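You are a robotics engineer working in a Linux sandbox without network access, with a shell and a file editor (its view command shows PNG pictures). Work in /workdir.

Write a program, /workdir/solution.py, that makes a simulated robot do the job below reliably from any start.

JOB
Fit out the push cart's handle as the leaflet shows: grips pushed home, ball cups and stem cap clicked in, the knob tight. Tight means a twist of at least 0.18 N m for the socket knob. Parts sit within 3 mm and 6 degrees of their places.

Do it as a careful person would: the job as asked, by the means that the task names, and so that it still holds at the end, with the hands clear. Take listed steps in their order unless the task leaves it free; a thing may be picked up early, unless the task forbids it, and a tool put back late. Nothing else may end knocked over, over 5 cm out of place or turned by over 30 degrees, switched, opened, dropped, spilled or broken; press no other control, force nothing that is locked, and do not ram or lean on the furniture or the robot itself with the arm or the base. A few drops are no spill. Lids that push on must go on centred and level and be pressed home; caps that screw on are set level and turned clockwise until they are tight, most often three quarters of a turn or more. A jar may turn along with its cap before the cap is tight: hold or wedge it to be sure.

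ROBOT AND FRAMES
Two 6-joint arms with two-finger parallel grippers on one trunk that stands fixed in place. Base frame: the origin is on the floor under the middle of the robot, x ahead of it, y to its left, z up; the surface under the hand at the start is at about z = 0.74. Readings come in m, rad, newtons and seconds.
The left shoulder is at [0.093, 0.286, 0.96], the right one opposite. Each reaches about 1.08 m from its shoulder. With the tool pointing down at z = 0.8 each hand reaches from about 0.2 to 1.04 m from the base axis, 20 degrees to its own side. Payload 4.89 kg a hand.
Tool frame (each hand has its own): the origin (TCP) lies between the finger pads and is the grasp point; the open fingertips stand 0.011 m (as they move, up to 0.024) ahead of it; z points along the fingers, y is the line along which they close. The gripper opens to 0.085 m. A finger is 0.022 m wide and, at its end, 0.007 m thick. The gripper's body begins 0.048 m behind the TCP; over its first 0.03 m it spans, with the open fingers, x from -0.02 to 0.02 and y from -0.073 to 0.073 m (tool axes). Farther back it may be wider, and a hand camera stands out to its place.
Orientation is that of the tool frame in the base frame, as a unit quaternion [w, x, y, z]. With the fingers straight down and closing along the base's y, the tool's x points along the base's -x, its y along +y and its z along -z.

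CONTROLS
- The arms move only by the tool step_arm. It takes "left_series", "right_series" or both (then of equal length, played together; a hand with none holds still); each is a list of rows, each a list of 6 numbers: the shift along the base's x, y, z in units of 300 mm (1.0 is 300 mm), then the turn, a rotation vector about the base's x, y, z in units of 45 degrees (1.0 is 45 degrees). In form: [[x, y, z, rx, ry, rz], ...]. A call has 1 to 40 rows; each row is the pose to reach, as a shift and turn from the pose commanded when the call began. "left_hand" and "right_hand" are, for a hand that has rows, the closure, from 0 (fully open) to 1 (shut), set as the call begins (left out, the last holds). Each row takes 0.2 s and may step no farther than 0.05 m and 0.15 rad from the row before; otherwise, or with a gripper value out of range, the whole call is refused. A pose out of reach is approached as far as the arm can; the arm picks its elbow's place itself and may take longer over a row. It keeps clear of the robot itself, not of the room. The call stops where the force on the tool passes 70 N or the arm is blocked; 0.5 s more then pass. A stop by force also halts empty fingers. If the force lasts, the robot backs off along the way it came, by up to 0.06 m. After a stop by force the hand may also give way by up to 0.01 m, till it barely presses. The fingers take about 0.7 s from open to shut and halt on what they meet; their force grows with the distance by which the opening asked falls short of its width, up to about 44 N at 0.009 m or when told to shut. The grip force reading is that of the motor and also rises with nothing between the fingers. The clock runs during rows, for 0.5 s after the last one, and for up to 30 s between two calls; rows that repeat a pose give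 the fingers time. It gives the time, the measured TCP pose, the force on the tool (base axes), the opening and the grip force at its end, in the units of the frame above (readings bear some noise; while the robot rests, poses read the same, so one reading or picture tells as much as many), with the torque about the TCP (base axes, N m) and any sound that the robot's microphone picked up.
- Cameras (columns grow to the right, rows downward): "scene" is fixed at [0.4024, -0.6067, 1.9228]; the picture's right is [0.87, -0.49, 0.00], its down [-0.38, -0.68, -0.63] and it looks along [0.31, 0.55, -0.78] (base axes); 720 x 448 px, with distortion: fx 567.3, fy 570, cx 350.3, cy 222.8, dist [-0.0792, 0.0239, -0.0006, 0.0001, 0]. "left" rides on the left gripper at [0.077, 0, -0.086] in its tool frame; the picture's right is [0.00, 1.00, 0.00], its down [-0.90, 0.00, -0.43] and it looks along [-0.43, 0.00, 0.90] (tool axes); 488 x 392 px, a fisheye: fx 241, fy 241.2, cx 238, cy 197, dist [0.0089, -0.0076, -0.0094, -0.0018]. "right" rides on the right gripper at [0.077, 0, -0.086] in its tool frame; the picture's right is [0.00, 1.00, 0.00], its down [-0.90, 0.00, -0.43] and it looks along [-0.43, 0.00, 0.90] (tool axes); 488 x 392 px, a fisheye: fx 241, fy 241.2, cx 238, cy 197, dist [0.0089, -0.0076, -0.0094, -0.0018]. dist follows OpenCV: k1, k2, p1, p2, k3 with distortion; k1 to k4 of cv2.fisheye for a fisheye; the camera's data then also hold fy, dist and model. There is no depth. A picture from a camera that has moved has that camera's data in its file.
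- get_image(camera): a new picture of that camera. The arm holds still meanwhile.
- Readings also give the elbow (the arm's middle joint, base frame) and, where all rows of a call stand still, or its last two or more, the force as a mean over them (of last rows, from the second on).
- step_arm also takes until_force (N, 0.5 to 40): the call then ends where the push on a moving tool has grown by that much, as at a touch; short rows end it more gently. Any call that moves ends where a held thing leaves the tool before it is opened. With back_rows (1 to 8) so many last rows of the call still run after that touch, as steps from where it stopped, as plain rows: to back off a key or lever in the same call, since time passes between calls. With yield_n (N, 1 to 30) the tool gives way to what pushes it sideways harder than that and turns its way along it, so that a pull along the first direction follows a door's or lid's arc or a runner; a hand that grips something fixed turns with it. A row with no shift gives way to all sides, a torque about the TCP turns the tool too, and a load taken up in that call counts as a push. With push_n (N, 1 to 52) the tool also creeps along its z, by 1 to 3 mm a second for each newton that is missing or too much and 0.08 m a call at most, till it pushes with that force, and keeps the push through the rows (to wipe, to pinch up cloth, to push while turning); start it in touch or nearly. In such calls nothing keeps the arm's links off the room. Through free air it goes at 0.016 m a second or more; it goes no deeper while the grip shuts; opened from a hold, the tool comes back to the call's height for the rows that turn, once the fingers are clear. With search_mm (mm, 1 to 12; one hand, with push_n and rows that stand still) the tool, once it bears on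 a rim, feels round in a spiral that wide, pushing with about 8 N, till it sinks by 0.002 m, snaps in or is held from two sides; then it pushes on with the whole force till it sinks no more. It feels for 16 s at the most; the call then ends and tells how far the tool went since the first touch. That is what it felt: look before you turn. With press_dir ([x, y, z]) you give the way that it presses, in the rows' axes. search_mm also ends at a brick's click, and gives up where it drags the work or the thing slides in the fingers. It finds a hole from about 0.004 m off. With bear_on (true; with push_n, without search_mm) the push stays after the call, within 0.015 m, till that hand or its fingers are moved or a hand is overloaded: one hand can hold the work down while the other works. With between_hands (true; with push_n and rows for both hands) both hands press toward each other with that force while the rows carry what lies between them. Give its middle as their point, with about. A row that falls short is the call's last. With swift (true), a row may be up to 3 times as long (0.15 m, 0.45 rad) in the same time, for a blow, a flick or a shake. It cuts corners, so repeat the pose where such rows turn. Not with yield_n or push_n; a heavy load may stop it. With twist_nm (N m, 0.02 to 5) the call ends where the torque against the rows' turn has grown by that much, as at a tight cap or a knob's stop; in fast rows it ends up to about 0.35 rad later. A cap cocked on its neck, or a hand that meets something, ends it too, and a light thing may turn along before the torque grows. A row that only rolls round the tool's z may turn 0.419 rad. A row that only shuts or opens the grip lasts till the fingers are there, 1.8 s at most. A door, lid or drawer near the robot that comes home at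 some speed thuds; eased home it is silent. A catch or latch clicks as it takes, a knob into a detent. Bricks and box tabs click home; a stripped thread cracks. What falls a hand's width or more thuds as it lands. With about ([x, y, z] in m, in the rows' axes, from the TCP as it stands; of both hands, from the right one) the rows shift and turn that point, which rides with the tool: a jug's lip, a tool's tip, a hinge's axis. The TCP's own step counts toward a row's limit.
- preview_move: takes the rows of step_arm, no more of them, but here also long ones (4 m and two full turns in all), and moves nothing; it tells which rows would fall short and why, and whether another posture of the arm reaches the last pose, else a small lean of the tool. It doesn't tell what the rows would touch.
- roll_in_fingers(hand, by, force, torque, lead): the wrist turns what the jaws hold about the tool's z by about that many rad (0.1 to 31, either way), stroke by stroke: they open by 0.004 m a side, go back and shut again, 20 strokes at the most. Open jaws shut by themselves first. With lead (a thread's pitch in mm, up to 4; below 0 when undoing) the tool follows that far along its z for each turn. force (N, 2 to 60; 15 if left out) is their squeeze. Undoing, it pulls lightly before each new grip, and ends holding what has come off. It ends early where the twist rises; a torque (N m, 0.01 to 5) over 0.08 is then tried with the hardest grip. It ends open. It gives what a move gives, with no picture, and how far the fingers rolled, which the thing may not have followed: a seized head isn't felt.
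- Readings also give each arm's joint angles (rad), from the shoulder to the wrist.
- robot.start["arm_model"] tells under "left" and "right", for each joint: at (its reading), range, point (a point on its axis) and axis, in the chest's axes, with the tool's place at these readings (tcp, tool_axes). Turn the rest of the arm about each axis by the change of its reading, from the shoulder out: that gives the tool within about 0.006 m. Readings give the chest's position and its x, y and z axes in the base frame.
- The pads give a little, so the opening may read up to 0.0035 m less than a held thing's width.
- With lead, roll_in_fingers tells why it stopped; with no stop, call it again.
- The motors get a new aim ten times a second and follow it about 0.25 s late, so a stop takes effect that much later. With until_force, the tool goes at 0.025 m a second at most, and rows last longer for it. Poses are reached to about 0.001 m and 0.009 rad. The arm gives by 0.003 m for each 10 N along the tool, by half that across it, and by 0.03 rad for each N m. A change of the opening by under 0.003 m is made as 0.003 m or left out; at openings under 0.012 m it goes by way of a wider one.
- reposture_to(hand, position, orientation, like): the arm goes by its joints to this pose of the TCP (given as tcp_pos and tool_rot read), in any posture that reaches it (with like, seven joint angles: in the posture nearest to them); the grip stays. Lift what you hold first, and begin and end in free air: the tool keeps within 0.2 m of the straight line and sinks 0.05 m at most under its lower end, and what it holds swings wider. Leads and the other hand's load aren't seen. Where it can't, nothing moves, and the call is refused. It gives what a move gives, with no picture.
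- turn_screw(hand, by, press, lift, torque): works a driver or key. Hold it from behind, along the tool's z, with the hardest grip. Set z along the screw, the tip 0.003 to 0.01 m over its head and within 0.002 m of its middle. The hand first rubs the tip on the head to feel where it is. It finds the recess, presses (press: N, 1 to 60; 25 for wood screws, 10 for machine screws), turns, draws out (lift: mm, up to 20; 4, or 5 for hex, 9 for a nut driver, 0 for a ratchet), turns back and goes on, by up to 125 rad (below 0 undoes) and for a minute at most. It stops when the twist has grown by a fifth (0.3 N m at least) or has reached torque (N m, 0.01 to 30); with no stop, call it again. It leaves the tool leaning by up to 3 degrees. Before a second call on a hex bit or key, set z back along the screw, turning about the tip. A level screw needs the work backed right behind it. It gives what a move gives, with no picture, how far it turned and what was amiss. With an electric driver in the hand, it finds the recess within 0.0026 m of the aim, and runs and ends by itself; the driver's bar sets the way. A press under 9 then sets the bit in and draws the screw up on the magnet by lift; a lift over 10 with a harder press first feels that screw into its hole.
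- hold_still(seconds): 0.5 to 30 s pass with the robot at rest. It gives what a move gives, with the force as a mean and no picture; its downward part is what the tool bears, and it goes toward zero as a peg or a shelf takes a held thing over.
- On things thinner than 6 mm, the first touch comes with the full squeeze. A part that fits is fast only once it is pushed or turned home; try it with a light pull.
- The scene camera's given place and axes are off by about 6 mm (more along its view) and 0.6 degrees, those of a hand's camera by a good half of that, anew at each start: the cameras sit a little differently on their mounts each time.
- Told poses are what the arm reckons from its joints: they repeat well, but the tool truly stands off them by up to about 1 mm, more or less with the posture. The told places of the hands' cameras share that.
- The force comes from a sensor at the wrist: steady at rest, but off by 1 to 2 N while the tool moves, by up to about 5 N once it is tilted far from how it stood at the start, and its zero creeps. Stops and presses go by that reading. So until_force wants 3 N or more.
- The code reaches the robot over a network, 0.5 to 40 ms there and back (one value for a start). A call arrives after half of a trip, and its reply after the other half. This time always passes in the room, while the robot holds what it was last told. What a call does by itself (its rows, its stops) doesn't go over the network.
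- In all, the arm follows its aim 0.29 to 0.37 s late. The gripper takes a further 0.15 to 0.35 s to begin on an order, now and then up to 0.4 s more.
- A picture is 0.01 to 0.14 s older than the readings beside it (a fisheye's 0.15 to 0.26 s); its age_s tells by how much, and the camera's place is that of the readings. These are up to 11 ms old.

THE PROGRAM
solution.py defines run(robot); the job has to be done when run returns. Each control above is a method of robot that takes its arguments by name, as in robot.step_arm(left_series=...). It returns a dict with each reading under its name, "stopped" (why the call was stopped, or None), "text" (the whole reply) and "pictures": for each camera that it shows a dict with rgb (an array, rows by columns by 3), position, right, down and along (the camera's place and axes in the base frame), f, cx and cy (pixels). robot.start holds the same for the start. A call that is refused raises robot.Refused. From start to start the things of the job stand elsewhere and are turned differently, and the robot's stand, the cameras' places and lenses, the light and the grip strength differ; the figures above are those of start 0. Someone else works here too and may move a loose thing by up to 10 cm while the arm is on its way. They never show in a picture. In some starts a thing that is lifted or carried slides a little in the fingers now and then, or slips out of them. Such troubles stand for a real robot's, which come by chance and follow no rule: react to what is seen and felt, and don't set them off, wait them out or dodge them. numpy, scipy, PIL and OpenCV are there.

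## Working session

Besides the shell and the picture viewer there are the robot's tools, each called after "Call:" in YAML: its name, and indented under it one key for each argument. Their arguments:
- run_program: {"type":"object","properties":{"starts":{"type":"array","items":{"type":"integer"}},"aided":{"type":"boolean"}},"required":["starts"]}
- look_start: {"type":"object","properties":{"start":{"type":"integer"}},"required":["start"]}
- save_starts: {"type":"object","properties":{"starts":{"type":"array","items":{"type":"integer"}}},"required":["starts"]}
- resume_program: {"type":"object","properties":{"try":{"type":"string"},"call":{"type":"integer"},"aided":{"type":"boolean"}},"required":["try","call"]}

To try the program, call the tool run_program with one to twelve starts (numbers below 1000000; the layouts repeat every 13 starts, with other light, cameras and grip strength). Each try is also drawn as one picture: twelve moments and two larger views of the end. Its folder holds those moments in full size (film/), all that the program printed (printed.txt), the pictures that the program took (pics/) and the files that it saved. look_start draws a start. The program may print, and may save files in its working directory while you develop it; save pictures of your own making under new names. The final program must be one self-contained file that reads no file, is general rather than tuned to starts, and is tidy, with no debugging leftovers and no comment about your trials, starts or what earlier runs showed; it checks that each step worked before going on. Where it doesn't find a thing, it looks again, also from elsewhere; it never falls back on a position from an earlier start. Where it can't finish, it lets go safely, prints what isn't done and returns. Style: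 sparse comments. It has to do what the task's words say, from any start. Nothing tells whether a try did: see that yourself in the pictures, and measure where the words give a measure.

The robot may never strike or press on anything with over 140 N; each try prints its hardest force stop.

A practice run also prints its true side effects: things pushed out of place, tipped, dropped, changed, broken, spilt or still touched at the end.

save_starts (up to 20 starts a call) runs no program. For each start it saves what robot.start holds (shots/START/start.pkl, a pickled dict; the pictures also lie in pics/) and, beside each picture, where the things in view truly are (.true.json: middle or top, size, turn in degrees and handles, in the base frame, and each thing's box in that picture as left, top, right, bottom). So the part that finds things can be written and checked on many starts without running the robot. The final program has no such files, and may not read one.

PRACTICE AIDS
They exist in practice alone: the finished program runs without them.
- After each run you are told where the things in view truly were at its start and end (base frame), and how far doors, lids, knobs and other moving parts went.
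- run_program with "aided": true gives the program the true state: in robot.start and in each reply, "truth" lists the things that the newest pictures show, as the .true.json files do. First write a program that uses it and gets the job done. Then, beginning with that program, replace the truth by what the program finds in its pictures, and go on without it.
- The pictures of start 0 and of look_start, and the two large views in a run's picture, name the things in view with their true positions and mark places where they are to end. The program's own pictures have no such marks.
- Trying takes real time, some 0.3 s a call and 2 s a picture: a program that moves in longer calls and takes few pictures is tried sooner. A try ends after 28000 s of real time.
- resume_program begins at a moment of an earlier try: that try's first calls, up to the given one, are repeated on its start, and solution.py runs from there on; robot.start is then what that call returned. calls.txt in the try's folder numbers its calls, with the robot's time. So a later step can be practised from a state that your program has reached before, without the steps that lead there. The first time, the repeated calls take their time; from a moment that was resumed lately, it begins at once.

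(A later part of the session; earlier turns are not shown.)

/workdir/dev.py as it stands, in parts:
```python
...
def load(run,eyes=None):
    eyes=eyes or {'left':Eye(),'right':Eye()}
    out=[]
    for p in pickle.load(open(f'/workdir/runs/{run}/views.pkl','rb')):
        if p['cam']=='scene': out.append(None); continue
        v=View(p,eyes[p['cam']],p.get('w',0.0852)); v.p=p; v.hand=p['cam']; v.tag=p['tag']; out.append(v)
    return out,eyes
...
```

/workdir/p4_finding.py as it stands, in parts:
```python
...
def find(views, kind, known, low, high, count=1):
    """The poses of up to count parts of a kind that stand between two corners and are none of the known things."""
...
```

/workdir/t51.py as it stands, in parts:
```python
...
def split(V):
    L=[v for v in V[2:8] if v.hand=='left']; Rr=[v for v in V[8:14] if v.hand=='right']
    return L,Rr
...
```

```bash
cd /workdir && ls runs/041_start120 | head; for d in 041_start120 024_start80 021_start37 041_start1132 041_start121; do echo "## $d"; awk '/===== umbrella socket/{f=1} /===== knob/{f=0} f' runs/$d/log.txt | cut -c1-200; done
```

```text
calls.txt
d026_take.jpg
d039_take.jpg
d046_aim.jpg
d055_gap.jpg
d058_take.jpg
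d064_aim.jpg
d076_gap.jpg
d079_take.jpg
d085_aim.jpg
## 041_start120
   > ===== umbrella socket right 9.1 0.91 [0, 0]
329 l 9  t 653.1 [0.62, 0.4606, 1.0001] F [-0.7, 0.2, -0.2] M [-0.02, -0.07, 0.01] w 0.0099 0.1
330 r 11 {right_hand: 0.32} t 656.0 [0.7428, -0.2193, 0.8112] F [-0.4, -0.2, 0.0] M [0.0, -0.04, 0.0] w 0.0581 0.0
331 look right
   > sighted umbrella socket [-1.14 -1.1  -0.    0.    0.   -1.29] 0.92
332 r 1  t 657.0 [0.7424, -0.2202, 0.8051] F [0.1, -0.4, 0.4] M [0.03, 0.02, 0.01] w 0.0581 0.1
333 r 4 {until_force: 6} t 659.0 [0.742, -0.2211, 0.7767] F [-0.1, -0.2, 0.1] M [0.0, 0.0, 0.01] w 0.0581 0.0
334 r 1 {right_hand: 1.0} t 661.1 [0.742, -0.221, 0.7768] F [-0.1, -0.7, 0.2] M [0.05, 0.01, 0.02] w 0.042 23.7
   > grasp miss [ 0.1   0.53 -0.3   0.5  -4.14 -0.13] 0.042
335 r 2  t 662.2 [0.7418, -0.2209, 0.7884] F [-0.6, -0.1, -1.1] M [-0.03, -0.05, -0.02] w 0.042 23.5
336 r 19  t 666.7 [0.8551, -0.0941, 0.8585] F [-0.7, -0.5, -0.6] M [0.02, -0.07, 0.0] w 0.042 24.4
337 look right
   > held [ 0.09  0.38  0.01 -0.45 -0.36 -2.16] 0.92
   > TRUE slide [-0.0, 1.0, -1.0] tilt 1 pitch 0
   > console [-0.36  0.19  0.01  0.    0.    0.  ] 0.77
338 r 3 {until_force: 5} t 668.2 [0.8552, -0.0944, 0.8494] F [-0.5, -0.3, -0.1] M [0.0, -0.07, 0.0] w 0.042 23.9
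339 r 1  t 669.0 [0.854, -0.0936, 0.8492] F [0.1, -0.3, -0.5] M [0.01, 0.03, 0.01] w 0.042 22.8
340 r 1  t 669.9 [0.8547, -0.0942, 0.8489] F [0.2, -0.3, -0.7] M [-0.01, 0.05, -0.01] w 0.042 23.2
341 r 7 {until_force: 4} t 671.5 [0.8552, -0.0949, 0.8344] F [-1.2, -1.7, 0.0] M [-0.06, 0.03, 0.06] w 0.042 23.5
   | stopped in row 5 (right hand): touch
   > first touch True 8.87 [-0.41  0.87 -8.95  1.44 -2.44  4.21]
342 r 1 {right_hand: 0.44} t 673.1 [0.8559, -0.0941, 0.8343] F [-0.7, -0.3, 0.0] M [0.0, -0.1, -0.01] w 0.048 0.1
343 r 6  t 675.0 [0.8559, -0.0938, 0.8798] F [-0.4, 0.0, -0.5] M [-0.03, -0.05, -0.01] w 0.048 0.0
344 look right
   > seated [ 1.28  0.4   0.1  -2.23 -4.8  -0.  ] 0.98 0.9
   > TRUE [0.855, -0.07, 0.808] -88.0 0
STATE 344 knob
## 024_start80
   > ===== umbrella socket right 9.0 1.07 [-15, -15]
1097 l 9  t 2366.2 [0.6194, 0.4598, 0.9989] F [2.2, 1.7, 0.8] M [-0.26, 0.33, 0.05] w 0.01 0.1
1098 r 13 {right_hand: 0.32} t 2369.4 [0.8279, -0.2358, 0.8118] F [-0.4, -0.1, 0.0] M [-0.04, -0.03, -0.01] w 0.058 0.0
1099 look right
   > sighted umbrella socket [ -0.2   -0.19  -0.02   0.     0.   -10.54] 0.97
1100 r 1  t 2370.5 [0.8275, -0.2366, 0.8057] F [-0.5, 0.0, 0.7] M [-0.09, -0.02, 0.0] w 0.058 0.1
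1101 r 4 {until_force: 6} t 2372.4 [0.8266, -0.2362, 0.7782] F [-0.7, 0.2, 0.6] M [-0.1, -0.07, 0.0] w 0.058 0.1
1102 r 1 {right_hand: 1.0} t 2374.5 [0.8266, -0.2362, 0.7785] F [-0.7, 0.0, 0.6] M [-0.06, -0.08, 0.01] w 0.042 34.2
   > grasp miss [ 0.69 -0.07  0.13  1.86  6.65 -0.58] 0.042
1103 r 2  t 2375.5 [0.8269, -0.2364, 0.7902] F [-0.3, -0.8, -0.7] M [0.05, -0.02, 0.02] w 0.042 34.1
1104 r 18  t 2379.9 [0.852, -0.096, 0.8603] F [-0.2, -0.5, -0.4] M [0.0, -0.02, 0.03] w 0.042 33.9
1105 look right
   > held [-0.29  0.24 -0.   -0.37  0.12  2.7 ] 0.85
   > TRUE slide [-0.0, -0.0, -1.0] tilt 0 pitch 15
   > console [-0.07  0.22 -0.05  0.    0.    0.  ] 0.8
1106 r 3 {until_force: 5} t 2381.4 [0.8526, -0.097, 0.8512] F [-0.6, 0.4, 0.0] M [-0.13, -0.04, 0.0] w 0.042 34.4
1107 r 1  t 2382.2 [0.8517, -0.0969, 0.8513] F [-0.1, 0.0, -0.3] M [-0.08, 0.0, 0.04] w 0.042 34.4
1108 r 1  t 2383.1 [0.8522, -0.0957, 0.8511] F [-0.3, 0.0, -0.3] M [-0.04, -0.02, 0.03] w 0.042 33.6
1109 r 7 {until_force: 4} t 2384.3 [0.8524, -0.0959, 0.8458] F [0.2, -0.2, -0.8] M [-0.03, 0.04, 0.04] w 0.042 34.6
   | stopped in row 3 (right hand): touch
   > first touch True 18.26 [ -0.29  -0.68 -18.25   0.09   3.68   1.39]
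1110 r 2 {push_n: 10, search_mm: 4} t 2402.7 [0.8484, -0.0984, 0.828] F [0.5, 1.3, 6.0] M [-0.14, -0.17, 0.01] w 0.0416 33.8
   | the right tool went since the first touch: [-0.0039, -0.0023, -0.0004]
1111 r 5 {until_force: 4} t 2403.8 [0.8483, -0.0987, 0.828] F [0.8, 2.0, 0.8] M [-0.1, -0.11, -0.01] w 0.0416 32.8
   | stopped in row 3 (right hand): touch
   > searched 0.95 [  3.81   2.12  -0.45  -8.46  12.57 -77.46]
1112 r 1 {right_hand: 0.44} t 2405.0 [0.848, -0.1001, 0.8281] F [-0.4, 0.3, -0.5] M [-0.08, -0.02, 0.01] w 0.0488 0.1
1113 r 6  t 2406.9 [0.8475, -0.0998, 0.8727] F [-0.4, 0.4, -0.3] M [-0.12, -0.04, -0.02] w 0.0488 0.1
1114 look right
   > seated [  0.27   0.17   0.02  16.05 -19.52  -0.  ] 1.0 0.85
   > TRUE [0.854, -0.071, 0.808] -92.0 0
STATE 1114 knob
## 021_start37
   > ===== umbrella socket right 15.0 0.91 [-15, -15]
302 l 8  t 587.2 [0.6192, 0.4589, 1.0001] F [0.1, -0.2, 0.1] M [0.04, 0.0, 0.01] w 0.01 0.1
303 r 11 {right_hand: 0.32} t 590.1 [0.7879, -0.2485, 0.8111] F [-0.4, -0.2, 0.2] M [0.02, -0.04, 0.02] w 0.058 0.0
304 look right
   > sighted umbrella socket [ -0.45  -1.24  -0.07   0.     0.   -13.58] 0.9
305 r 1  t 591.0 [0.7881, -0.25, 0.8049] F [-0.4, 0.3, 0.9] M [-0.04, -0.01, 0.01] w 0.058 0.0
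306 r 3 {until_force: 6} t 592.8 [0.7876, -0.2501, 0.7788] F [-0.5, 0.0, 0.5] M [0.0, -0.04, 0.01] w 0.058 0.1
307 r 1 {right_hand: 1.0} t 594.7 [0.7877, -0.25, 0.7789] F [-0.1, 0.1, 0.1] M [-0.01, 0.0, 0.02] w 0.042 31.5
   > grasp miss [-0.29  0.14 -0.43  0.37  1.31  2.83] 0.042
308 r 2  t 595.8 [0.7875, -0.25, 0.7903] F [0.0, 0.4, -0.7] M [-0.06, 0.01, -0.03] w 0.042 31.5
309 r 19  t 600.4 [0.8512, -0.0955, 0.86] F [-0.6, 0.1, -0.3] M [-0.03, -0.08, -0.01] w 0.042 31.8
310 look right
   > held [-0.23  0.18  0.02 -0.16  0.23  1.19] 0.72
   > TRUE slide [-2. -1. -0.] tilt 0 pitch 15
   > console [0.05 0.68 0.04 0.   0.   0.  ] 0.81
311 r 2  t 601.8 [0.8522, -0.095, 0.8508] F [-0.5, 0.1, 0.0] M [-0.03, -0.03, 0.01] w 0.042 31.4
312 r 1  t 602.7 [0.8514, -0.0954, 0.8507] F [-0.5, 0.2, -0.1] M [-0.05, -0.02, -0.01] w 0.042 31.2
313 r 1  t 603.5 [0.8509, -0.0945, 0.8503] F [-0.4, 0.1, -0.3] M [-0.02, -0.03, -0.01] w 0.042 31.7
314 r 6 {until_force: 4} t 604.6 [0.8512, -0.0939, 0.8475] F [-1.0, -0.4, 0.7] M [-0.01, -0.1, -0.02] w 0.042 31.8
   | stopped in row 3 (right hand): touch
   > first touch True 20.5 [  0.46  -1.12 -20.56   0.9   -4.05  -6.66]
315 r 2 {push_n: 10, search_mm: 4} t 608.3 [0.8521, -0.0963, 0.8285] F [-0.8, 0.4, 1.9] M [-0.08, -0.08, -0.01] w 0.042 32.3
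   | the right tool went since the first touch: [0.0003, -0.0006, -0.0167]
   | stopped in row 2 (right hand): it sank and bears again, or is held from two sides
316 r 4 {until_force: 4} t 609.4 [0.852, -0.0963, 0.8285] F [-1.0, 0.2, 1.1] M [-0.04, -0.14, 0.0] w 0.042 31.6
   | stopped in row 3 (right hand): touch
   > searched 1.37 [ -0.34   1.28  -1.56   3.25  -1.1  -14.51]
317 r 1 {right_hand: 0.44} t 611.1 [0.852, -0.0964, 0.8285] F [-0.9, 0.1, 0.3] M [-0.02, -0.11, 0.0] w 0.048 0.0
318 r 6  t 613.0 [0.8519, -0.0964, 0.8737] F [-0.4, -0.1, 0.0] M [0.01, -0.05, -0.02] w 0.048 0.1
319 look right
   > seated [ 0.84 -1.1   0.14 -7.61  4.11  0.  ] 0.99 0.81
   > TRUE [0.856, -0.071, 0.808] -88.0 0
STATE 319 knob
## 041_start1132
   > ===== umbrella socket right 15.0 0.88 [-15, -15]
304 l 9  t 602.7 [0.6201, 0.459, 0.9995] F [0.1, 0.2, 0.8] M [-0.03, 0.0, -0.01] w 0.0101 0.0
305 r 12 {right_hand: 0.32} t 605.8 [0.8473, -0.1877, 0.8104] F [0.8, -0.2, -0.1] M [0.04, 0.09, 0.02] w 0.058 0.0
306 look right
   > sighted umbrella socket [-0.06 -0.23 -0.04  0.    0.    5.72] 0.93
307 r 1  t 606.8 [0.8479, -0.1888, 0.805] F [0.8, -0.1, 0.0] M [0.03, 0.08, 0.01] w 0.058 0.0
308 r 4 {until_force: 6} t 608.7 [0.848, -0.1881, 0.7782] F [0.7, -0.4, -0.5] M [0.06, 0.05, 0.02] w 0.058 0.1
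309 r 1 {right_hand: 1.0} t 610.8 [0.8481, -0.1883, 0.7784] F [0.6, -0.4, -0.4] M [0.07, 0.04, 0.02] w 0.042 36.5
   > grasp miss [-0.33 -0.15  0.16  0.19 -4.69  0.05] 0.042
310 r 2  t 611.9 [0.8477, -0.1885, 0.7903] F [1.1, 0.4, -0.7] M [-0.05, 0.13, -0.02] w 0.042 36.5
311 r 15  t 615.6 [0.8524, -0.0961, 0.8603] F [0.9, -0.1, -1.2] M [0.03, 0.06, 0.01] w 0.042 37.0
312 look right
   > held [-0.51  0.12 -0.    0.36  0.03  2.49] 0.86
   > TRUE slide [-1.0, -1.0, -0.0] tilt 0 pitch 15
   > console [0.31 0.64 0.08 0.   0.   0.  ] 0.87
313 r 3 {until_force: 5} t 617.0 [0.8519, -0.0952, 0.8497] F [0.8, 0.3, -0.6] M [-0.02, 0.08, 0.01] w 0.042 36.8
314 r 1  t 617.9 [0.8516, -0.0953, 0.8502] F [0.9, 0.2, -0.4] M [-0.02, 0.09, 0.0] w 0.042 36.2
315 r 7 {until_force: 4} t 619.1 [0.8518, -0.0955, 0.8452] F [0.7, 0.0, -1.1] M [0.02, 0.05, 0.0] w 0.042 36.5
   | stopped in row 3 (right hand): touch
   > first touch True 18.44 [  0.15  -0.06 -18.27  -2.87   2.95  -1.73]
316 r 2 {push_n: 10, search_mm: 4} t 626.4 [0.8521, -0.0968, 0.8283] F [0.5, 1.1, -0.4] M [0.01, 0.07, 0.01] w 0.042 36.5
   | the right tool went since the first touch: [0.0001, -0.0011, 0.0001]
   | stopped in row 2 (right hand): it sank and bears again, or is held from two sides
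317 r 5 {until_force: 4} t 627.5 [0.8522, -0.0968, 0.8282] F [1.0, 0.9, 0.2] M [0.01, 0.04, 0.02] w 0.042 36.3
   | stopped in row 3 (right hand): touch
   > searched 1.78 [-0.25  1.24 -1.27 -8.73  5.48  5.57]
318 r 1 {right_hand: 0.44} t 628.8 [0.8522, -0.0968, 0.8282] F [0.7, 0.1, -0.7] M [0.01, 0.04, 0.01] w 0.0481 0.0
319 r 6  t 630.6 [0.8523, -0.097, 0.8733] F [0.5, -0.1, -0.1] M [0.03, 0.04, 0.0] w 0.0481 0.0
320 look right
   > seated [ 0.71 -1.04  0.17 -1.81 -1.65  0.  ] 0.99 0.96
   > TRUE [0.855, -0.071, 0.808] -89.0 0
STATE 320 knob
## 041_start121
   > ===== umbrella socket right 15.0 0.92 [0, 0]
297 l 9  t 631.5 [0.6195, 0.46, 1.0002] F [0.5, -0.2, -0.3] M [0.03, 0.09, -0.01] w 0.01 0.0
298 r 12 {right_hand: 0.32} t 634.6 [0.8088, -0.1824, 0.8115] F [0.3, 0.1, 0.4] M [-0.03, 0.04, 0.0] w 0.0584 0.1
299 look right
   > sighted umbrella socket [  0.15  -0.02   0.     0.     0.   -13.61] 0.95
300 r 1  t 635.7 [0.8089, -0.1833, 0.8053] F [0.3, 0.2, 0.3] M [-0.02, 0.04, 0.0] w 0.0584 0.0
301 r 4 {until_force: 6} t 637.7 [0.8088, -0.1823, 0.7768] F [0.0, 0.9, 0.2] M [-0.12, 0.0, 0.01] w 0.0584 0.1
302 r 1 {right_hand: 1.0} t 639.6 [0.8088, -0.1823, 0.7769] F [0.4, 0.8, 0.0] M [-0.11, 0.05, -0.01] w 0.042 35.0
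   > grasp miss [-0.18 -0.38 -0.35 -6.18 -0.   -1.66] 0.042
303 r 2  t 640.8 [0.8085, -0.1823, 0.789] F [0.4, 0.2, -0.5] M [-0.03, 0.03, -0.02] w 0.042 34.4
304 r 16  t 644.7 [0.8553, -0.0936, 0.8587] F [0.0, 0.1, -0.2] M [-0.02, -0.02, -0.02] w 0.042 35.1
305 look right
   > held [-0.14  0.57  0.06  1.42 -0.58  0.22] 0.95
   > TRUE slide [0.0, -0.0, -1.0] tilt 0 pitch 0
   > console [-0.03  0.27 -0.    0.    0.    0.  ] 0.86
306 r 3 {until_force: 5} t 646.2 [0.8558, -0.095, 0.8497] F [0.1, 0.5, -0.4] M [-0.07, 0.01, 0.0] w 0.042 34.9
307 r 1  t 647.1 [0.8546, -0.0944, 0.8497] F [0.4, 0.8, -0.1] M [-0.13, 0.06, 0.01] w 0.042 34.4
308 r 1  t 648.0 [0.8553, -0.0951, 0.8494] F [-0.1, 0.0, 0.0] M [0.01, 0.0, -0.01] w 0.042 34.4
309 r 7 {until_force: 4} t 649.9 [0.8555, -0.0946, 0.8267] F [0.0, 0.7, 1.1] M [-0.08, 0.03, 0.01] w 0.042 34.7
   | stopped in row 7 (right hand): touch
   > first touch True 0.47 [-0.32 -0.01 -0.53  1.    4.57  7.1 ]
310 r 1 {right_hand: 0.44} t 651.2 [0.8555, -0.0946, 0.8267] F [0.2, 0.4, 0.7] M [-0.06, 0.03, -0.01] w 0.048 0.0
311 r 6  t 653.1 [0.8551, -0.0946, 0.8719] F [0.5, 0.3, -0.5] M [-0.05, 0.06, -0.03] w 0.048 0.0
312 look right
   > seated [ 0.99  0.    0.14  5.32 -4.33 -0.  ] 0.92 0.93
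   > TRUE [0.855, -0.071, 0.808] -90.0 0
STATE 312 knob
```

```bash
cd /workdir && cat dev.py | head -70; cat hooks.py | head -80; sed -n 1171,1330p solution.py
```

```text
import pickle,json,sys,time
for f in ('p1_geometry','p2_models','p3_vision','p4_finding','p5_hands','p6_plan','p7_job'): exec(compile(open(f'/workdir/{f}.py').read(),f,'exec'))
np.set_printoptions(precision=4,suppress=True,linewidth=190)
def load(run,eyes=None):
    eyes=eyes or {'left':Eye(),'right':Eye()}
    out=[]
    for p in pickle.load(open(f'/workdir/runs/{run}/views.pkl','rb')):
        if p['cam']=='scene': out.append(None); continue
        v=View(p,eyes[p['cam']],p.get('w',0.0852)); v.p=p; v.hand=p['cam']; v.tag=p['tag']; out.append(v)
    return out,eyes
def draw(v,items=(),box=None,k=3,gam=0.6,flip=True,pad=25,size=None):
    im=cv2.resize(np.ascontiguousarray(v.rgb[:,:,::-1]),None,fx=k,fy=k,interpolation=cv2.INTER_CUBIC)
    im=(255*(np.clip(im,0,255)/255)**gam).astype(np.uint8); allp=[]
    for shape,pose in items:
        L=Outline(v,shape,pose,spacing=max(1.5,7/k)); allp.append(L.pixels)
        for q,o in zip(L.pixels,L.outer):
            q=((q+.5)*k-.5).round().astype(int); im[q[1]:q[1]+2,q[0]:q[0]+2]=(255,0,255) if o else (0,255,255)
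    if size is not None:
        c=np.vstack(allp); c=(c.min(0)+c.max(0))/2 if len(c) else np.array([244,196]); c=np.clip(c,np.array(size)/2,[488,392]-np.array(size)/2); a=(c-np.array(size)/2).astype(int); box=(*a,*(a+size))
    if box is not None: im=im[int(box[1]*k):int(box[1]*k)+int((box[3]-box[1])*k),int(box[0]*k):int(box[0]*k)+int((box[2]-box[0])*k)]
    return np.ascontiguousarray(im[::-1,::-1]) if flip else im
def sheet(ims,n,name='v/a.png'):
    H=max(i.shape[0] for i in ims); W=max(i.shape[1] for i in ims)
    ims=[np.pad(i,((0,H-i.shape[0]),(0,W-i.shape[1]),(0,0))) for i in ims]
    ims+=[ims[0]*0]*(-len(ims)%n)
    cv2.imwrite('/workdir/'+name,np.vstack([np.hstack(ims[i:i+n]) for i in range(0,len(ims),n)]))
def fitdims(groups,make,d0,windows=(4,3,2,1.5,1.2),prior=1.0):
    """groups: list of (views,pose,freedom,held); make(**dims)->(pieces,rims)"""
    names=list(d0); x0=np.r_[[d0[k] for k in names],np.zeros(sum(len(g[2]) for g in groups))]; x=x0.copy(); nd=len(names)
    def poses(x):
        o=nd; P=[]
        for g in groups:
            n=len(g[2]); P.append(nudged(g[1],x[o:o+n]@np.array(g[2]).reshape(n,6))); o+=n
        return P
    def pts(x):
        a,b=make(**dict(zip(names,x[:nd]))); return np.vstack(list(a)+list(b))*MM
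    for w in windows:
        sh=Shape(*make(**dict(zip(names,x[:nd])))); L=[]
        for gi,(g,P) in enumerate(zip(groups,poses(x))):
            for v in g[0]:
                l=Outline(v,sh,v.tool@P if g[3] else P)
                if len(l.pixels)>3: l.scan(np.ceil(w)); L.append((gi,l,*l.snap(np.zeros(len(l.pixels)),w)))
        def res(x):
            p=pts(x); P=poses(x)
            return np.r_[np.concatenate([(l.offsets(carry(l.view.tool@P[gi] if groups[gi][3] else P[gi],p))-t)*np.sqrt(wt) for gi,l,t,wt in L]),(x-x0)*prior*0.3]
        x=least_squares(res,x,loss='soft_l1',f_scale=max(.3,w/5),diff_step=None,max_nfev=8,x_scale=1.0).x
    r=res(x); print({k:round(float(a),2) for k,a in zip(names,x)},'med',np.median(abs(r[r!=0])).round(2))
    return Shape(*make(**dict(zip(names,x[:nd])))),poses(x)
import glob
class R:
    def __init__(s,run):
        s.run=run=run.replace('_','_start'); s.dir=f'/workdir/runs/{run}'
        s.states=[pickle.load(open(f,'rb')) for f in sorted(glob.glob(s.dir+'/state*.pkl'))]
        st=s.states[0]; s.eyes={'left':Eye(),'right':Eye()}
        for e,d in zip(s.eyes.values(),st['eyes']): e.seat,e.cast=d[:2]
        s.raw={int(p['tag']):p for p in pickle.load(open(s.dir+'/views.pkl','rb'))}
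        s.notes=pickle.load(open(s.dir+'/notes.pkl','rb')); s.console=dict(zip(('left','right'),st['console'])); s._v={}
    def view(s,n):
        if n not in s._v:
            p=s.raw[n]; v=View(p,s.eyes[p['cam']],p['w']); v.p=p; v.hand=p['cam']; v.tag=n; s._v[n]=v
        return s._v[n]
    def survey(s): return [s.view(n) for n in s.raw if n<=23]
    def state(s,n): return [t for t in s.states if t['n']<=max(n,s.states[0]['n'])][-1]
    def things(s,n,side='left',skip=None):
        st=s.state(n); K={k.name:k for k in STEPS}
        return [(sh,s.console[side]) for sh in (BODY,BOARD,STUDS)]+[(Shape(a),p) for a,p in st['fixtures']]+[(K[k].shape,p) for k,p,_ in st['parts'] if skip is None or not skip(k,p)]
    def truth(s,n,name): return [t for t in s.raw[n]['truth'] or [] if name in t['name']]


# ---- development hooks
import pickle, time, os, traceback
np.set_printoptions(precision=2,suppress=True,linewidth=170)
_n=[0]; _LOG=open('log.txt','w',buffering=1); _VIEWS=[]; _NOTES=[]
def _p(*a): print(*a,file=_LOG)
def log(*a): _p('   >',*[np.round(x,4).tolist() if isinstance(x,np.ndarray) and abs(x).max()<2 and x.size==3 else x for x in a])
_call=Rig.call
_KNOWN=('tcp_pos','tool_rot','ft_force','wrist_torque','gripper_width','finger_force','joint angles','elbow','chest','time_s','joints allow','mean force')
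_bright=[False]; _gains={}
def _level(p):
    im=np.asarray(p['rgb']).reshape(-1,3).astype(float); g=im[:,1]
    return np.median(g[(im[:,0]>im[:,2]*1.12)&(g>np.percentile(g,55))])
def _logged(self,name,**a):
    if _n[0]>CAP_CALLS: raise RuntimeError('too many calls')
    r=_call(self,name,**a); _n[0]+=1
    if name=='get_image':
        _p(_n[0],'look',a['camera'])
        if _bright[0]:
            p=r['pictures'][a['camera']]; g=_gains.setdefault(a['camera'],(GAIN if a['camera']=='left' else min(GAIN,215))/_level(p))
            p['rgb']=np.clip(np.asarray(p['rgb'])*g,0,255).round().astype(np.uint8)
        _VIEWS.append(dict(r['pictures'][a['camera']],cam=a['camera'],tag=str(_n[0]),w=r[a['camera']+'_gripper_width'],truth=r.get('truth')))
        return r
    h='left' if 'left_series' in a or a.get('hand')=='left' else 'right'
    o={k:(np.round(v,2).tolist() if not isinstance(v,str) else v) for k,v in a.items() if 'series' not in k and k!='press_dir'}
    _p(_n[0],h[0],len(a.get(h+'_series',[])),str(o or '').replace("'",""),'t',r['time_s'],r[h+'_tcp_pos'],'F',r[h+'_ft_force'],'M',r[h+'_wrist_torque'],'w',r[h+'_gripper_width'],r[h+'_finger_force'])
    for l in r['text'].split('\n'):
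        if not any(x in l.split(':')[0] for x in _KNOWN): _p('   |',l.replace("the force on the tool changed by as much as was asked; the commanded pose now lies on the row's line, as far along as the tool got",'touch').replace('; the commanded pose is now the measured one','')[:200])
    return r
Rig.call=_logged
def _true(kind,at):
    c=[t for t in (_VIEWS[-1]['truth'] or []) if kind.name.split()[-1] in t['name']] if _VIEWS else []
    return min(c,key=lambda t:norm(np.array(t['centre'])-at)) if c else None
def note(what,hand,part=None):
    part=part or hand.part; k=part.kind
    _NOTES.append(dict(what=what,n=_n[0],kind=k.name,side=hand.side,tool=hand.tool,held=None if hand.held is None else hand.held.copy(),pose=part.pose.copy(),w=hand.width))
    if what=='aim':
        m=carry(hand.tool@hand.held,k.shape.middle); t=_true(k,m)
        if t and norm(t['centre']-m)<.04: log('TRUE slide',np.round((np.array(t['centre'])-m)@hand.tool[:3,:3]*1e3),'tilt',t['tilt'],'pitch',round(np.degrees(np.arccos(-hand.tool[2,2]))))
    if what=='refound':
        t=_true(k,part.middle); log('refound',k.name,part.middle,round(np.degrees(np.arccos(np.clip(part.pose[2,2],-1,1)))),'TRUE',t and (t['centre'],t['tilt']))
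    if what=='done' and _VIEWS[-1]['truth']:
        t=_true(k,carry(part.pose,k.shape.middle))
        if t: log('TRUE',t['centre'],t['yaw'],t['tilt'])
def keep(part,place,known,count):
    t=_true(part.kind,place); K={id(k.shape):k.name for k in STEPS}; K.update({id(BODY):'BODY',id(BOARD):'BOARD',id(STUDS):'STUDS'})
    _NOTES.append(dict(what='inspected',n=_n[0],kind=part.kind.name,place=place,views=[int(v['tag']) for v in _VIEWS[-count:]] if count else [],truth=t,
        known=[(K.get(id(s)) or [s.points[i]/MM for i in s.pieces],p.copy()) for s,p in known]))
    return 'TRUE',t and (t['centre'],t['tilt'])
def show(v,items,tag,k=2):
    im=cv2.resize(np.ascontiguousarray(v.rgb[:,:,::-1]),None,fx=k,fy=k,interpolation=cv2.INTER_CUBIC)
    im=(255*(np.clip(im,0,255)/255)**.7).astype(np.uint8)
    for shape,pose in items:
        L=Outline(v,shape,pose,spacing=3)
        for q,o in zip(L.pixels,L.outer):
            q=((q+.5)*k-.5).round().astype(int); im[q[1]:q[1]+2,q[0]:q[0]+2]=(255,0,255) if o else (0,255,255)
    cv2.imwrite(f'd{_n[0]:03d}_{tag}.jpg',im[::-1,::-1])
def _dump(job):
    st=dict(parts=[(p.kind.name,p.pose,p.seated) for p in job.parts if not p.lost],fixtures=[([s.points[i]/MM for i in s.pieces],p) for s,p in job.fixtures],
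        console=[job.console[h] for h in job.hands],eyes=[(h.eye.seat,h.eye.cast,h.bias,h.base) for h in job.hands],corner=job.corner,n=_n[0])
    pickle.dump(st,open(f'state{_n[0]:03d}.pkl','wb'))
    _save()
def _save():
    for v in _VIEWS: v['rgb']=np.asarray(v['rgb'],np.uint8)
    pickle.dump(_VIEWS,open('views.pkl','wb')); pickle.dump(_NOTES,open('notes.pkl','wb'))
def pitches(part,plan): return [round(np.degrees(np.arcsin(T[2,0]))) for T in (part.pose@plan.spin@plan.grasp,plan.goal@plan.grasp)]
def restore(Job,robot,st,job=None):
    job=job or Job(robot); K={k.name:k for k in STEPS}
    job.parts=[Part(K[p[0]],p[1],seated=p[2]) for p in st['parts']]; job.fixtures=[(Shape(a,[],'mixed' if a[0][:,2].max()>200 else None),p) for a,p in st['fixtures']]; job.corner=st['corner']
    for h,c,e in zip(job.hands,st['console'],st['eyes']): job.console[h]=c; h.eye.seat,h.eye.cast,h.bias,h.base=e
    return job
_persist=Job.persist; _gave=[]; _withdraw=Job.withdraw
def _persisted(job,step,*a):
    if step.__name__=='survey' and RESUME is not None:
        st=pickle.loads(RESUME); _n[0]=st['n']; restore(Job,None,st,job); return
    if step.__name__=='free_hemmed':
        _dump(job); _p('STATE',_n[0],'survey')
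        if any(p.seated for p in job.parts) or ONLY: return
    if a:
# ---------------------------------------------------------------- planning

ROOMY, TIGHT = 7 * MM, 1.5 * MM


@dataclass(eq=False)
class Part:
    kind: Kind
    pose: np.ndarray
    lost: bool = False       # its pose is only where it was last known
    strayed: bool = False    # it has had to be found again
    seated: bool = False
    failures: list = field(default_factory=list)    # tool poses in which it could not be taken or seated

    @property
    def fallen(self):
        return tilt_of(self.pose) > 30

    @property
    def middle(self):
        return carry(self.pose, self.kind.shape.middle)


@dataclass
class Plan:
    hand: Hand
    grasp: np.ndarray        # the tool in the part's frame
    spin: np.ndarray         # relabels the part's pose by one of its symmetries
    goal: np.ndarray
    opening: float
    room: float
    cost: float


def clearance(points, poses, things, limit=0.015):
    """The least gap between the points, carried by each of the poses, and the things."""
    least = limit
    for pose in poses:
        world = carry(pose, points)
        low, high = world.min(0) - limit, world.max(0) + limit
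        for shape, place in things:
            middle = carry(place, shape.middle)
            if norm(middle - np.clip(middle, low, high)) < shape.radius:
                least = min(least, shape.distances(place, world, limit).min())
    return least


def wrist_room(hand, poses, things):
    joints = np.vstack([hand.posture(pose).joints for pose in poses])
    return min(clearance(joints, [np.eye(4)], things, 0.1), joints[:, 2].min() - BENCH) - 0.068


def hand_room(hand, poses, opening, things):
    """How far the arm keeps off the things; the fingertips may come closer to the bench."""
    points = hand_points(round(opening / MM))
    floor = min((points @ pose[2, :3]).min() + pose[2, 3] for pose in poses) - BENCH
    room = min(6 * floor - 3 * MM, wrist_room(hand, poses[:1], things))
    for pose in poses:
        room = room if room < 0 else min(room, clearance(points, [pose], things))
    return room


def hidden(shape, pose, tool, things):
    """The share of a shape that the things hide from the camera of a hand."""
    points, eye = carry(pose, shape.core[::4]), (tool @ MOUNT)[:3, 3]
    return np.any([other.pierced(place, eye, points) for other, place in things], 0).mean()


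def raised(pose, *heights):
    return [shifted(pose, height * MM * UP) for height in heights]


def spins(period):
    return [frame(yaw=angle * DEG) for angle in range(0, 360, period or 15)]


def standing_grasps(kind, seating):
    """The tool's poses in a part's frame, each with a cost. Shallow ones will do to move it aside."""
    ahead = finger_joints(kind.width * MM)[1]
    pitches = (0,) if seating and kind is KNOBS else kind.pitches
    alongs = kind.along + (6, -6) * (not seating and kind in (CAPS, CUPS, KNOBS))
    for pitch, across, around, along, shallow in itertools.product(pitches, kind.across, kind.around, alongs,
                                                                   (0,) if seating else (0, 3.5, 6.5)):
        axes = pointing(across * DEG, pitch * DEG)
        beyond = (kind.hold[2] - kind.tip - shallow - 11 * abs(np.sin(pitch * DEG))) / np.cos(pitch * DEG)
        point = np.add(kind.hold, [along, 0, 0]) + (beyond - ahead) * axes[:, 2]
        grasp = frame(yaw=around * DEG) @ frame(point * MM, axes)
        cost = abs(pitch) / 30 + 0.1 * kind.around.index(around) + 0.3 * alongs.index(along) + 0.15 * shallow
        if kind is HOLDERS and seating:
            hook = carry(inv(grasp), HOOK.middle)
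            cost += (hook[0] < -0.015) + 9 * norm(hook[:2])    # best in the camera's sight and near the jaws
        yield grasp, cost + 0.6 * abs(np.cos(across * DEG)) * (kind is SOCKETS)


def resting_tilt(kind, grasp):
    """The least tilt, in degrees, at which a part can be put down out of a grasp."""
    slant = 180 - tilt_of(grasp)
    return 0 if slant < (36 if kind is HOLDERS else 61) else 90 if slant < 136 else 180


def pinches(part):
    """Grasps anywhere along a lying peg, which will do to fetch it into the open."""
    kind, pose = part.kind, part.pose
    ahead, length = finger_joints(0.012)[1], kind.shape.points[:, 2].max()
    floor = carry(pose, kind.shape.points)[:, 2].min() + 1.2 * MM
    edge = np.c_[np.linspace(-11, 11, 12), np.zeros(12), np.full(12, ahead)] * MM
    for z, yaw, pitch, roll in itertools.product(np.arange(-0.006, length + 0.007, 0.008), (0, 180),
                                                 (0, 8, -8, 15, -15, 25, -25, 35, -35), (0, 10, -10)):
        axes = pointing(np.arctan2(pose[1, 2], pose[0, 2]) + yaw * DEG, pitch * DEG) @ turn([roll * DEG, 0, 0])
        tool = frame(carry(pose, z * UP) - ahead * MM * axes[:, 2], axes)
        dip = abs(axes[2, 1]) * (kind.width + 20) / 2 * MM
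        tool = shifted(tool, (floor + dip - carry(tool, edge)[:, 2].min()) * UP)
        along = carry(inv(pose) @ tool, edge)[carry(tool, edge)[:, 2] < carry(tool, edge)[:, 2].min() + 2 * MM, 2]
        if ((along > 2 * MM) & (along < length - (0.014 if kind is PENCILS else 0))).sum() > 1:
            yield inv(pose) @ tool, (pitch / 35) ** 2 + abs(roll) / 5 + 30 * abs(along.mean() - 0.7 * length)


def fallen_grasps(part, seating):
    """Grasps of a part on its side or its head. Slanting ones turn it up, a quarter turn at a time."""
    kind, pose = part.kind, part.pose
    ahead = finger_joints(kind.width * MM)[1] * MM
    tips = np.array([[11 * MM, 0, ahead], [-11 * MM, 0, ahead]])
    floor = carry(pose, kind.shape.points)[:, 2].min() + 2 * MM
    bearing = np.arctan2(pose[1, 2], pose[0, 2])
    lowers = (0,) if seating else (0, -8, 8) if kind in SQUAT else (0, 20, 35)
    if kind in PEGS and not seating:
        yield from pinches(part) if tilt_of(pose) < 150 else ()
        return
    if kind in (CAPS, CUPS, KNOBS) and abs(tilt_of(pose) - 90) < 20:
        for yaw in (90, 270):
            yield inv(pose) @ frame(part.middle + (ahead - 3 * MM) * UP, pointing(bearing + yaw * DEG)), 6
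    for yaw, pitch, lower in itertools.product(range(0, 360, 30 if tilt_of(pose) > 150 else 180),
                                               np.arange(-60, 61, 7.5), lowers):
        axes = pointing(bearing + yaw * DEG, pitch * DEG)
        lower += 12 * (kind is TEES)
        hold = carry(pose, np.array([kind.hold[0], 0, kind.hold[2] - lower]) * MM) + kind.hold[1] * MM * axes[:, 1]
        tool = frame(hold + (6 * MM - ahead) * axes[:, 2], axes)
        rest = resting_tilt(kind, inv(pose) @ tool)
        if rest == 0:
            too_deep = (kind.tip - lower) * MM - carry(inv(pose) @ tool, tips)[:, 2].min()
            tool = shifted(tool, max(too_deep, 0) * pose[:3, 2])
        grasp = inv(pose) @ shifted(tool, max(floor - carry(tool, tips)[:, 2].min(), 0) * UP)
        if kind is not LIDS and (rest == 0 or not seating):
            slants = (pitch / 50) ** 2 + ((180 - tilt_of(grasp) - rest) / 50) ** 2
            yield grasp, slants + rest / 20 + abs(lower) / (8 if kind in SQUAT else 60)


def symmetries(part, seating):
    """Ways to relabel a part's pose before it is taken, each with a cost."""
    if part.fallen:
        return [(np.eye(4), 0)]
    rolls = (0, 12, -12, 20, -20) if part.kind is GRIPS and not seating else (0,)
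    period = 12 if part.kind is KNOBS and not seating else part.kind.period
    return [(spin @ frame(axes=turn([roll * DEG, 0, 0])), abs(roll) / 40 + 0.5 * (period == 12 and k % 6 > 0))
            for k, spin in enumerate(spins(period)) for roll in rolls]


def placings(kind, goal, grasp, seating):
    """Poses that will do for a goal, each with a cost. A part that has to be laid down had best lie crosswise."""
    if seating:
```

```bash
cd /workdir && cat > t100.py <<'E'
import glob,re,pickle,numpy as np,os
for d in sorted(glob.glob('runs/0*_start*')):
    if not os.path.exists(d+'/log.txt') or d<'runs/019': continue
    t=open(d+'/log.txt').read()
    k=t.rfind('===== umbrella socket')
    if k<0: continue
    s=t[k:]; e=s.find('STATE'); s=s[:e]
    tr=re.findall(r'> TRUE (\[.*?\]) (\S+)',s)
    if not tr: continue
    ft=re.findall(r'first touch \S+ (\S+) \[(.*?)\]',s); se=re.findall(r'searched (\S+) \[(.*?)\]',s); sl=re.findall(r'TRUE slide (\[.*?\])',s)
    st=re.findall(r'seated \[(.*?)\]',s)
    try:
        N=[n for n in pickle.load(open(d+'/notes.pkl','rb')) if n['what']=='aim' and 'socket' in n['kind']][-1]; y=N['tool'][:3,1]; head=round(np.degrees(np.arctan2(y[1],y[0])))
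    except Exception: head=None
    f=lambda a:[round(float(x),1) for x in a.split()]
    print(d[5:].ljust(14),s.split('\n')[0][22:].ljust(28),'close',head,'yaw',tr[-1][1],'ft',ft[-1][0],f(ft[-1][1])[:2],'se',se and (se[-1][0],f(se[-1][1])[:2],f(se[-1][1])[5]),sl[-1:] )
E
python3 t100.py | awk '{print}' | grep -v "yaw -90.0 ft -\?[01]\." ; python3 t100.py | wc -l
```

```text
019_start0     right 9.5 0.86 [0, 0]        close 150 yaw -90.0 ft 18.0 [0.1, -0.2] se ('0.47', [0.8, 1.8], -68.0) ['[-1.0, -0.0, -0.0]']
019_start1     right 13.7 1.12 [0, 0]       close 120 yaw -89.0 ft 17.24 [-0.1, -0.3] se ('0.71', [-0.4, 1.2], 0.6) ['[1.0, -1.0, -1.0]']
021_start37    right 15.0 0.91 [-15, -15]   close 120 yaw -88.0 ft 20.5 [0.5, -1.1] se ('1.37', [-0.3, 1.3], -14.5) ['[-2. -1. -0.]']
021_start38    right 15.0 0.98 [0, 0]       close 150 yaw -90.0 ft 19.36 [-0.1, 0.1] se ('5.93', [-0.0, 3.2], -27.8) ['[-1.0, 0.0, -1.0]']
021_start45    right 15.0 1.0 [-15, -15]    close 120 yaw -89.0 ft 19.01 [0.1, 0.4] se ('2.19', [0.3, 1.2], -19.6) ['[-1.0, 0.0, -0.0]']
022_start47    right 15.0 0.98 [0, 0]       close 90 yaw -89.0 ft 1.25 [-0.5, -0.1] se [] ['[-1.0, -0.0, -1.0]']
022_start49    right 15.0 0.9 [0, 0]        close 90 yaw -88.0 ft 18.73 [-0.4, -0.0] se ('2.02', [-0.1, 0.8], -23.6) ['[-0.0, -1.0, -1.0]']
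022_start50    right 15.0 0.92 [0, 0]       close 150 yaw -90.0 ft 17.82 [0.1, -0.0] se ('5.14', [0.3, 2.5], -16.3) ['[-2. -1. -1.]']
022_start57    right 15.0 1.01 [0, 0]       close 90 yaw -89.0 ft 0.45 [-0.5, 0.1] se [] ['[-0.0, 1.0, -0.0]']
023_start66    right 15.0 0.88 [-15, -15]   close 120 yaw -90.0 ft 19.11 [-0.7, -0.0] se ('1.8', [0.6, 1.1], 21.4) ['[-1.0, 1.0, -0.0]']
023_start68    right 8.8 0.92 [0, 0]        close 150 yaw -89.0 ft 18.49 [-0.3, -0.1] se ('1.81', [0.2, 1.7], -12.5) ['[0.0, 0.0, -1.0]']
023_start70    right 15.0 0.82 [0, 0]       close 90 yaw -89.0 ft 0.6 [0.4, 0.0] se [] ['[1.0, -1.0, -1.0]']
024_start78    right 9.7 0.88 [0, 0]        close 150 yaw -89.0 ft 17.51 [0.0, 0.2] se ('3.69', [0.3, 1.9], -18.4) ['[1.0, 0.0, -1.0]']
024_start80    right 9.0 1.07 [-15, -15]    close 120 yaw -92.0 ft 18.26 [-0.3, -0.7] se ('0.95', [3.8, 2.1], -77.5) ['[-0.0, -0.0, -1.0]']
025_start84    right 15.0 0.75 [0, 0]       close 90 yaw -91.0 ft 17.64 [0.1, -0.1] se ('0.65', [1.5, 0.9], 7.8) ['[1.0, -1.0, -0.0]']
025_start85    right 13.7 0.96 [-15, -15]   close 120 yaw -89.0 ft 19.11 [-0.6, 0.1] se ('1.21', [-0.4, 1.4], -13.1) ['[-2. -0.  0.]']
025_start90    right 15.0 0.96 [0, 0]       close 150 yaw -90.0 ft 10.0 [-0.2, 0.4] se [] ['[-2. -1. -1.]']
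041_start1029  right 9.3 1.06 [0, 0]        close 151 yaw -90.0 ft 18.14 [0.2, 0.1] se ('5.02', [0.4, 2.9], -15.0) ['[-1.0, -0.0, -0.0]']
041_start1132  right 15.0 0.88 [-15, -15]   close 120 yaw -89.0 ft 18.44 [0.1, -0.1] se ('1.78', [-0.2, 1.2], 5.6) ['[-1.0, -1.0, -0.0]']
041_start120   right 9.1 0.91 [0, 0]        close 150 yaw -88.0 ft 8.87 [-0.4, 0.9] se [] ['[-0.0, 1.0, -1.0]']
72
```

```bash
cd /workdir && for s in 130 131 140 141; do echo "## $s"; awk '{d=$2-p; p=$2; if (d>9) print $1, $2, d}' runs/042_start$s/calls.txt | tr '\n' ';'; echo; ls runs/042_start$s/pics | grep png | tail -9 | tr '\n' ' '; echo; done; sed -n '/^class Hand/,/^# -.*planning/p' p5_hands.py p6_plan.py | head -150
```

```text
## 130
24 66.5 32.5;36 96.5 12.7;56 144.1 12.7;87 204.4 9.2;178 374.6 17.6;261 548.1 18.5;311 646.9 18.3;451 946.4 11.4;
333_left.png 336_right.png 344_right.png 353_right.png 355_right.png 362_right.png 485_right.png 491_right.png 501_right.png 
## 131
24 66.2 32.5;36 100.5 12.7;68 169.2 12.7;98 226.2 9.2;249 508.0 9.4;326 645.5 10.6;469 961.8 18.7;
354_left.png 358_right.png 364_right.png 371_right.png 374_right.png 380_right.png 507_right.png 513_right.png 522_right.png 
## 140
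24 66.5 32.5;49 122.9 12.7;57 143.8 11.2;92 217.3 12.7;140 314.2 9.1;299 617.3 18.4;315 658.8 18.5;332 703.3 18.7;490 1041.5 18.7;
378_left.png 381_right.png 387_right.png 394_right.png 396_right.png 403_right.png 529_right.png 536_right.png 543_right.png 
## 141
24 67.2 32.5;41 115.2 12;52 144.3 12.7;84 211.7 12.7;112 278.8 10.8;310 649.9 18.5;
367_left.png 371_right.png 377_right.png 386_right.png 388_right.png 395_right.png 519_right.png 525_right.png 530_right.png 
class Hand:
    def __init__(self, rig, side):
        self.rig, self.side = rig, side
        self.sign = 1 if side == "left" else -1
        self.base = np.array(rig.reply["chest position"]) + rig.reply["arm_model"][side]["point"][0]
        self.home = frame([0.62, 0.42 * self.sign + 0.04, 1.0], pointing(0))
        self.eye = Eye()
        self.bias = np.zeros(6)
        self.part = self.held = None

    def reading(self, name):
        return np.array(self.rig.reply[f"{self.side}_{name}"], float)

    @property
    def told(self):
        return frame(self.reading("tcp_pos"), Rotation.from_quat(np.roll(self.reading("tool_rot"), -1)).as_matrix())

    @property
    def tool(self):
        return nudged(self.told, self.bias)

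    @property
    def width(self):
        return float(self.reading("gripper_width"))

    def look(self):
        reply = self.rig.call("get_image", camera=self.side)
        view = View(reply["pictures"][self.side], self.eye, self.width)
        self.bias = between(self.told, view.tool)
        if self.eye.cast is None:
            view.learn_cast()
        return view

    def posture(self, pose):
        wrist = pose[:3, 3] - 0.242 * pose[:3, 2] - self.base
        bearing = np.arctan2(wrist[1], wrist[0]) + self.sign * np.arcsin(0.134 / max(norm(wrist[:2]), 0.134))
        side = heading(bearing + np.pi / 2)
        link = unit(np.cross(pose[:3, 2], side))
        joints = wrist + np.array([0 * link] + [self.sign * out * side - 0.1 * link for out in (0, 0.067, 0.134)])
        roll = np.arctan2(-pose[:3, 0] @ np.cross(link, pose[:3, 2]), -pose[:3, 0] @ link)
        return Posture(bearing, norm(joints[-1]), roll, abs(pose[:3, 2] @ side), self.base + joints)

    def reaches(self, pose):
        posture = self.posture(pose)
        return 0.25 < posture.stretch < 0.803 and abs(posture.roll) < 2.8 and posture.fold < 0.9

    def _spread(self, pose):
        """A pose as position, lean from straight down, and yaw counted the way that the wrist can turn."""
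        lean = swing(-UP, pose[:3, 2])
        posture = self.posture(pose)
        wound = posture.bearing + posture.roll
        return np.r_[pose[:3, 3], lean, wound + wrap(yaw_of(turn(-lean) @ pose[:3, :3] @ DOWN) - wound)]

    def line(self, start, end, stride):
        """Poses from start, which is left out, to end."""
        a, b = self._spread(start), self._spread(end)
        count = int(max(norm(b[:3] - a[:3]) / stride, (norm(b[3:6] - a[3:6]) + abs(b[6] - a[6])) / 0.135)) + 1
        return [frame(row[:3], turn(row[3:6]) @ pointing(row[6])) for row in np.linspace(a, b, count + 1)[1:]]

    def order(self, poses, opening=None, start=None):
        start = self.tool if start is None else start
        rows = [(between(start, pose) / np.repeat([0.3, np.pi / 4], 3)).tolist() for pose in poses]
        order = {f"{self.side}_series": rows}
        if opening is not None:
            order[f"{self.side}_hand"] = float(np.clip(1 - opening / OPEN, 0, 1))
        return order

    def play(self, poses, opening=None, start=None, **options):
        """Runs through the poses, a row each; returns why the arm was stopped, if it was.
        Rows count from the last aim; where the tool is held away from that, give it as start."""
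        start = self.tool if start is None else start
        while poses:
            count = min([40, len(poses)] + [k for k, pose in enumerate(poses) if norm(between(start, pose)[3:]) > 2.6])
            stopped = self.rig.call("step_arm", **self.order(poses[:count], opening, start), **options)["stopped"]
            if stopped and "left the tool" in stopped:
                raise Trouble("the part left the fingers")
            if stopped:
                return stopped
            start, poses = poses[count - 1], poses[count:]
        return None

    def move(self, *goals, opening=None, stride=0.04, rest=0):
        """Goes through free air by way of the goals."""
        poses, last = [], self.tool
        for goal in goals:
            if norm(between(last, goal)) > 1e-5:
                poses += poses[-1:] + self.line(last, goal, stride)
            last = goal
        self.follow((poses or [last]) + [last] * rest, opening)

    def follow(self, poses, opening=None):
        stopped = self.play(poses, opening)
        miss = between(self.tool, poses[-1])
        if stopped or norm(miss[:3]) > 0.015 or norm(miss[3:]) > 0.1:
            raise Trouble(f"the {self.side} arm did not arrive: {stopped or 'it fell short'}")

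    def settle(self, goal):
        """Takes out what is left of the error after a move."""
        for _ in range(2):
            if norm(between(self.tool, goal)[:3]) > 0.5 * MM:
                self.move(goal)

    def feel(self, goal, force, stride=5 * MM):
        """Goes to the goal, or until it touches; returns whether it did touch."""
        return bool(self.play(self.line(self.tool, goal, stride) + [goal], until_force=force))

    def push(self, way, force, far=0.0):
        """Pushes until the force is met, at most far and as much as the arm gives; returns whether it was met."""
        return self.feel(shifted(self.tool, way * (far + (force + 4) * GIVE)), force, 3 * MM)

    def search(self, way, radius_mm):
        self.play([self.tool] * 2, push_n=10, press_dir=way.tolist(), search_mm=radius_mm)
        self.push(way, 4, 5 * MM)

    def jaws(self, opening):
        self.play([self.tool], opening)

    def grips(self, kind):
        """Whether the opening is that of a part; foam gives, and a fallen part may be held where it is slimmer."""
        least = {GRIPS: 20, TEES: 2, BRUSHES: 9, TUBES: 27, CAPS: 11, CUPS: 19, KNOBS: 19}.get(kind, kind.width - 2.8)
        return least < self.width / MM < kind.width + 2.8


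class Rig:
    def __init__(self, robot):
        self.robot, self.reply = robot, robot.start
        self.hands = [Hand(self, "left"), Hand(self, "right")]
        self.snaps = 0

    def call(self, name, **arguments):
        try:
            self.reply = {**self.reply, **getattr(self.robot, name)(**arguments)}
        except self.robot.Refused as refusal:
            raise Trouble(f"{name} was refused: {refusal}") from refusal
        self.snaps += any(line.startswith("heard") and "snap" in line for line in self.reply["text"].splitlines())
        return self.reply

    def move_both(self, goals):
        lines = [hand.line(hand.tool, goal, 0.04) for hand, goal in zip(self.hands, goals)]
        count = max(map(len, lines)) + 2
        lines = [[hand.tool] + line + line[-1:] * (count - len(line)) for hand, line in zip(self.hands, lines)]
        for k in range(0, count, 20):
            orders = [hand.order(line[k + 1:k + 21], OPEN, line[k]) for hand, line in zip(self.hands, lines)]
            if self.call("step_arm", **orders[0], **orders[1])["stopped"]:
                raise Trouble(f"the arms were stopped: {self.reply['stopped']}")


# ---------------------------------------------------------------- planning
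```

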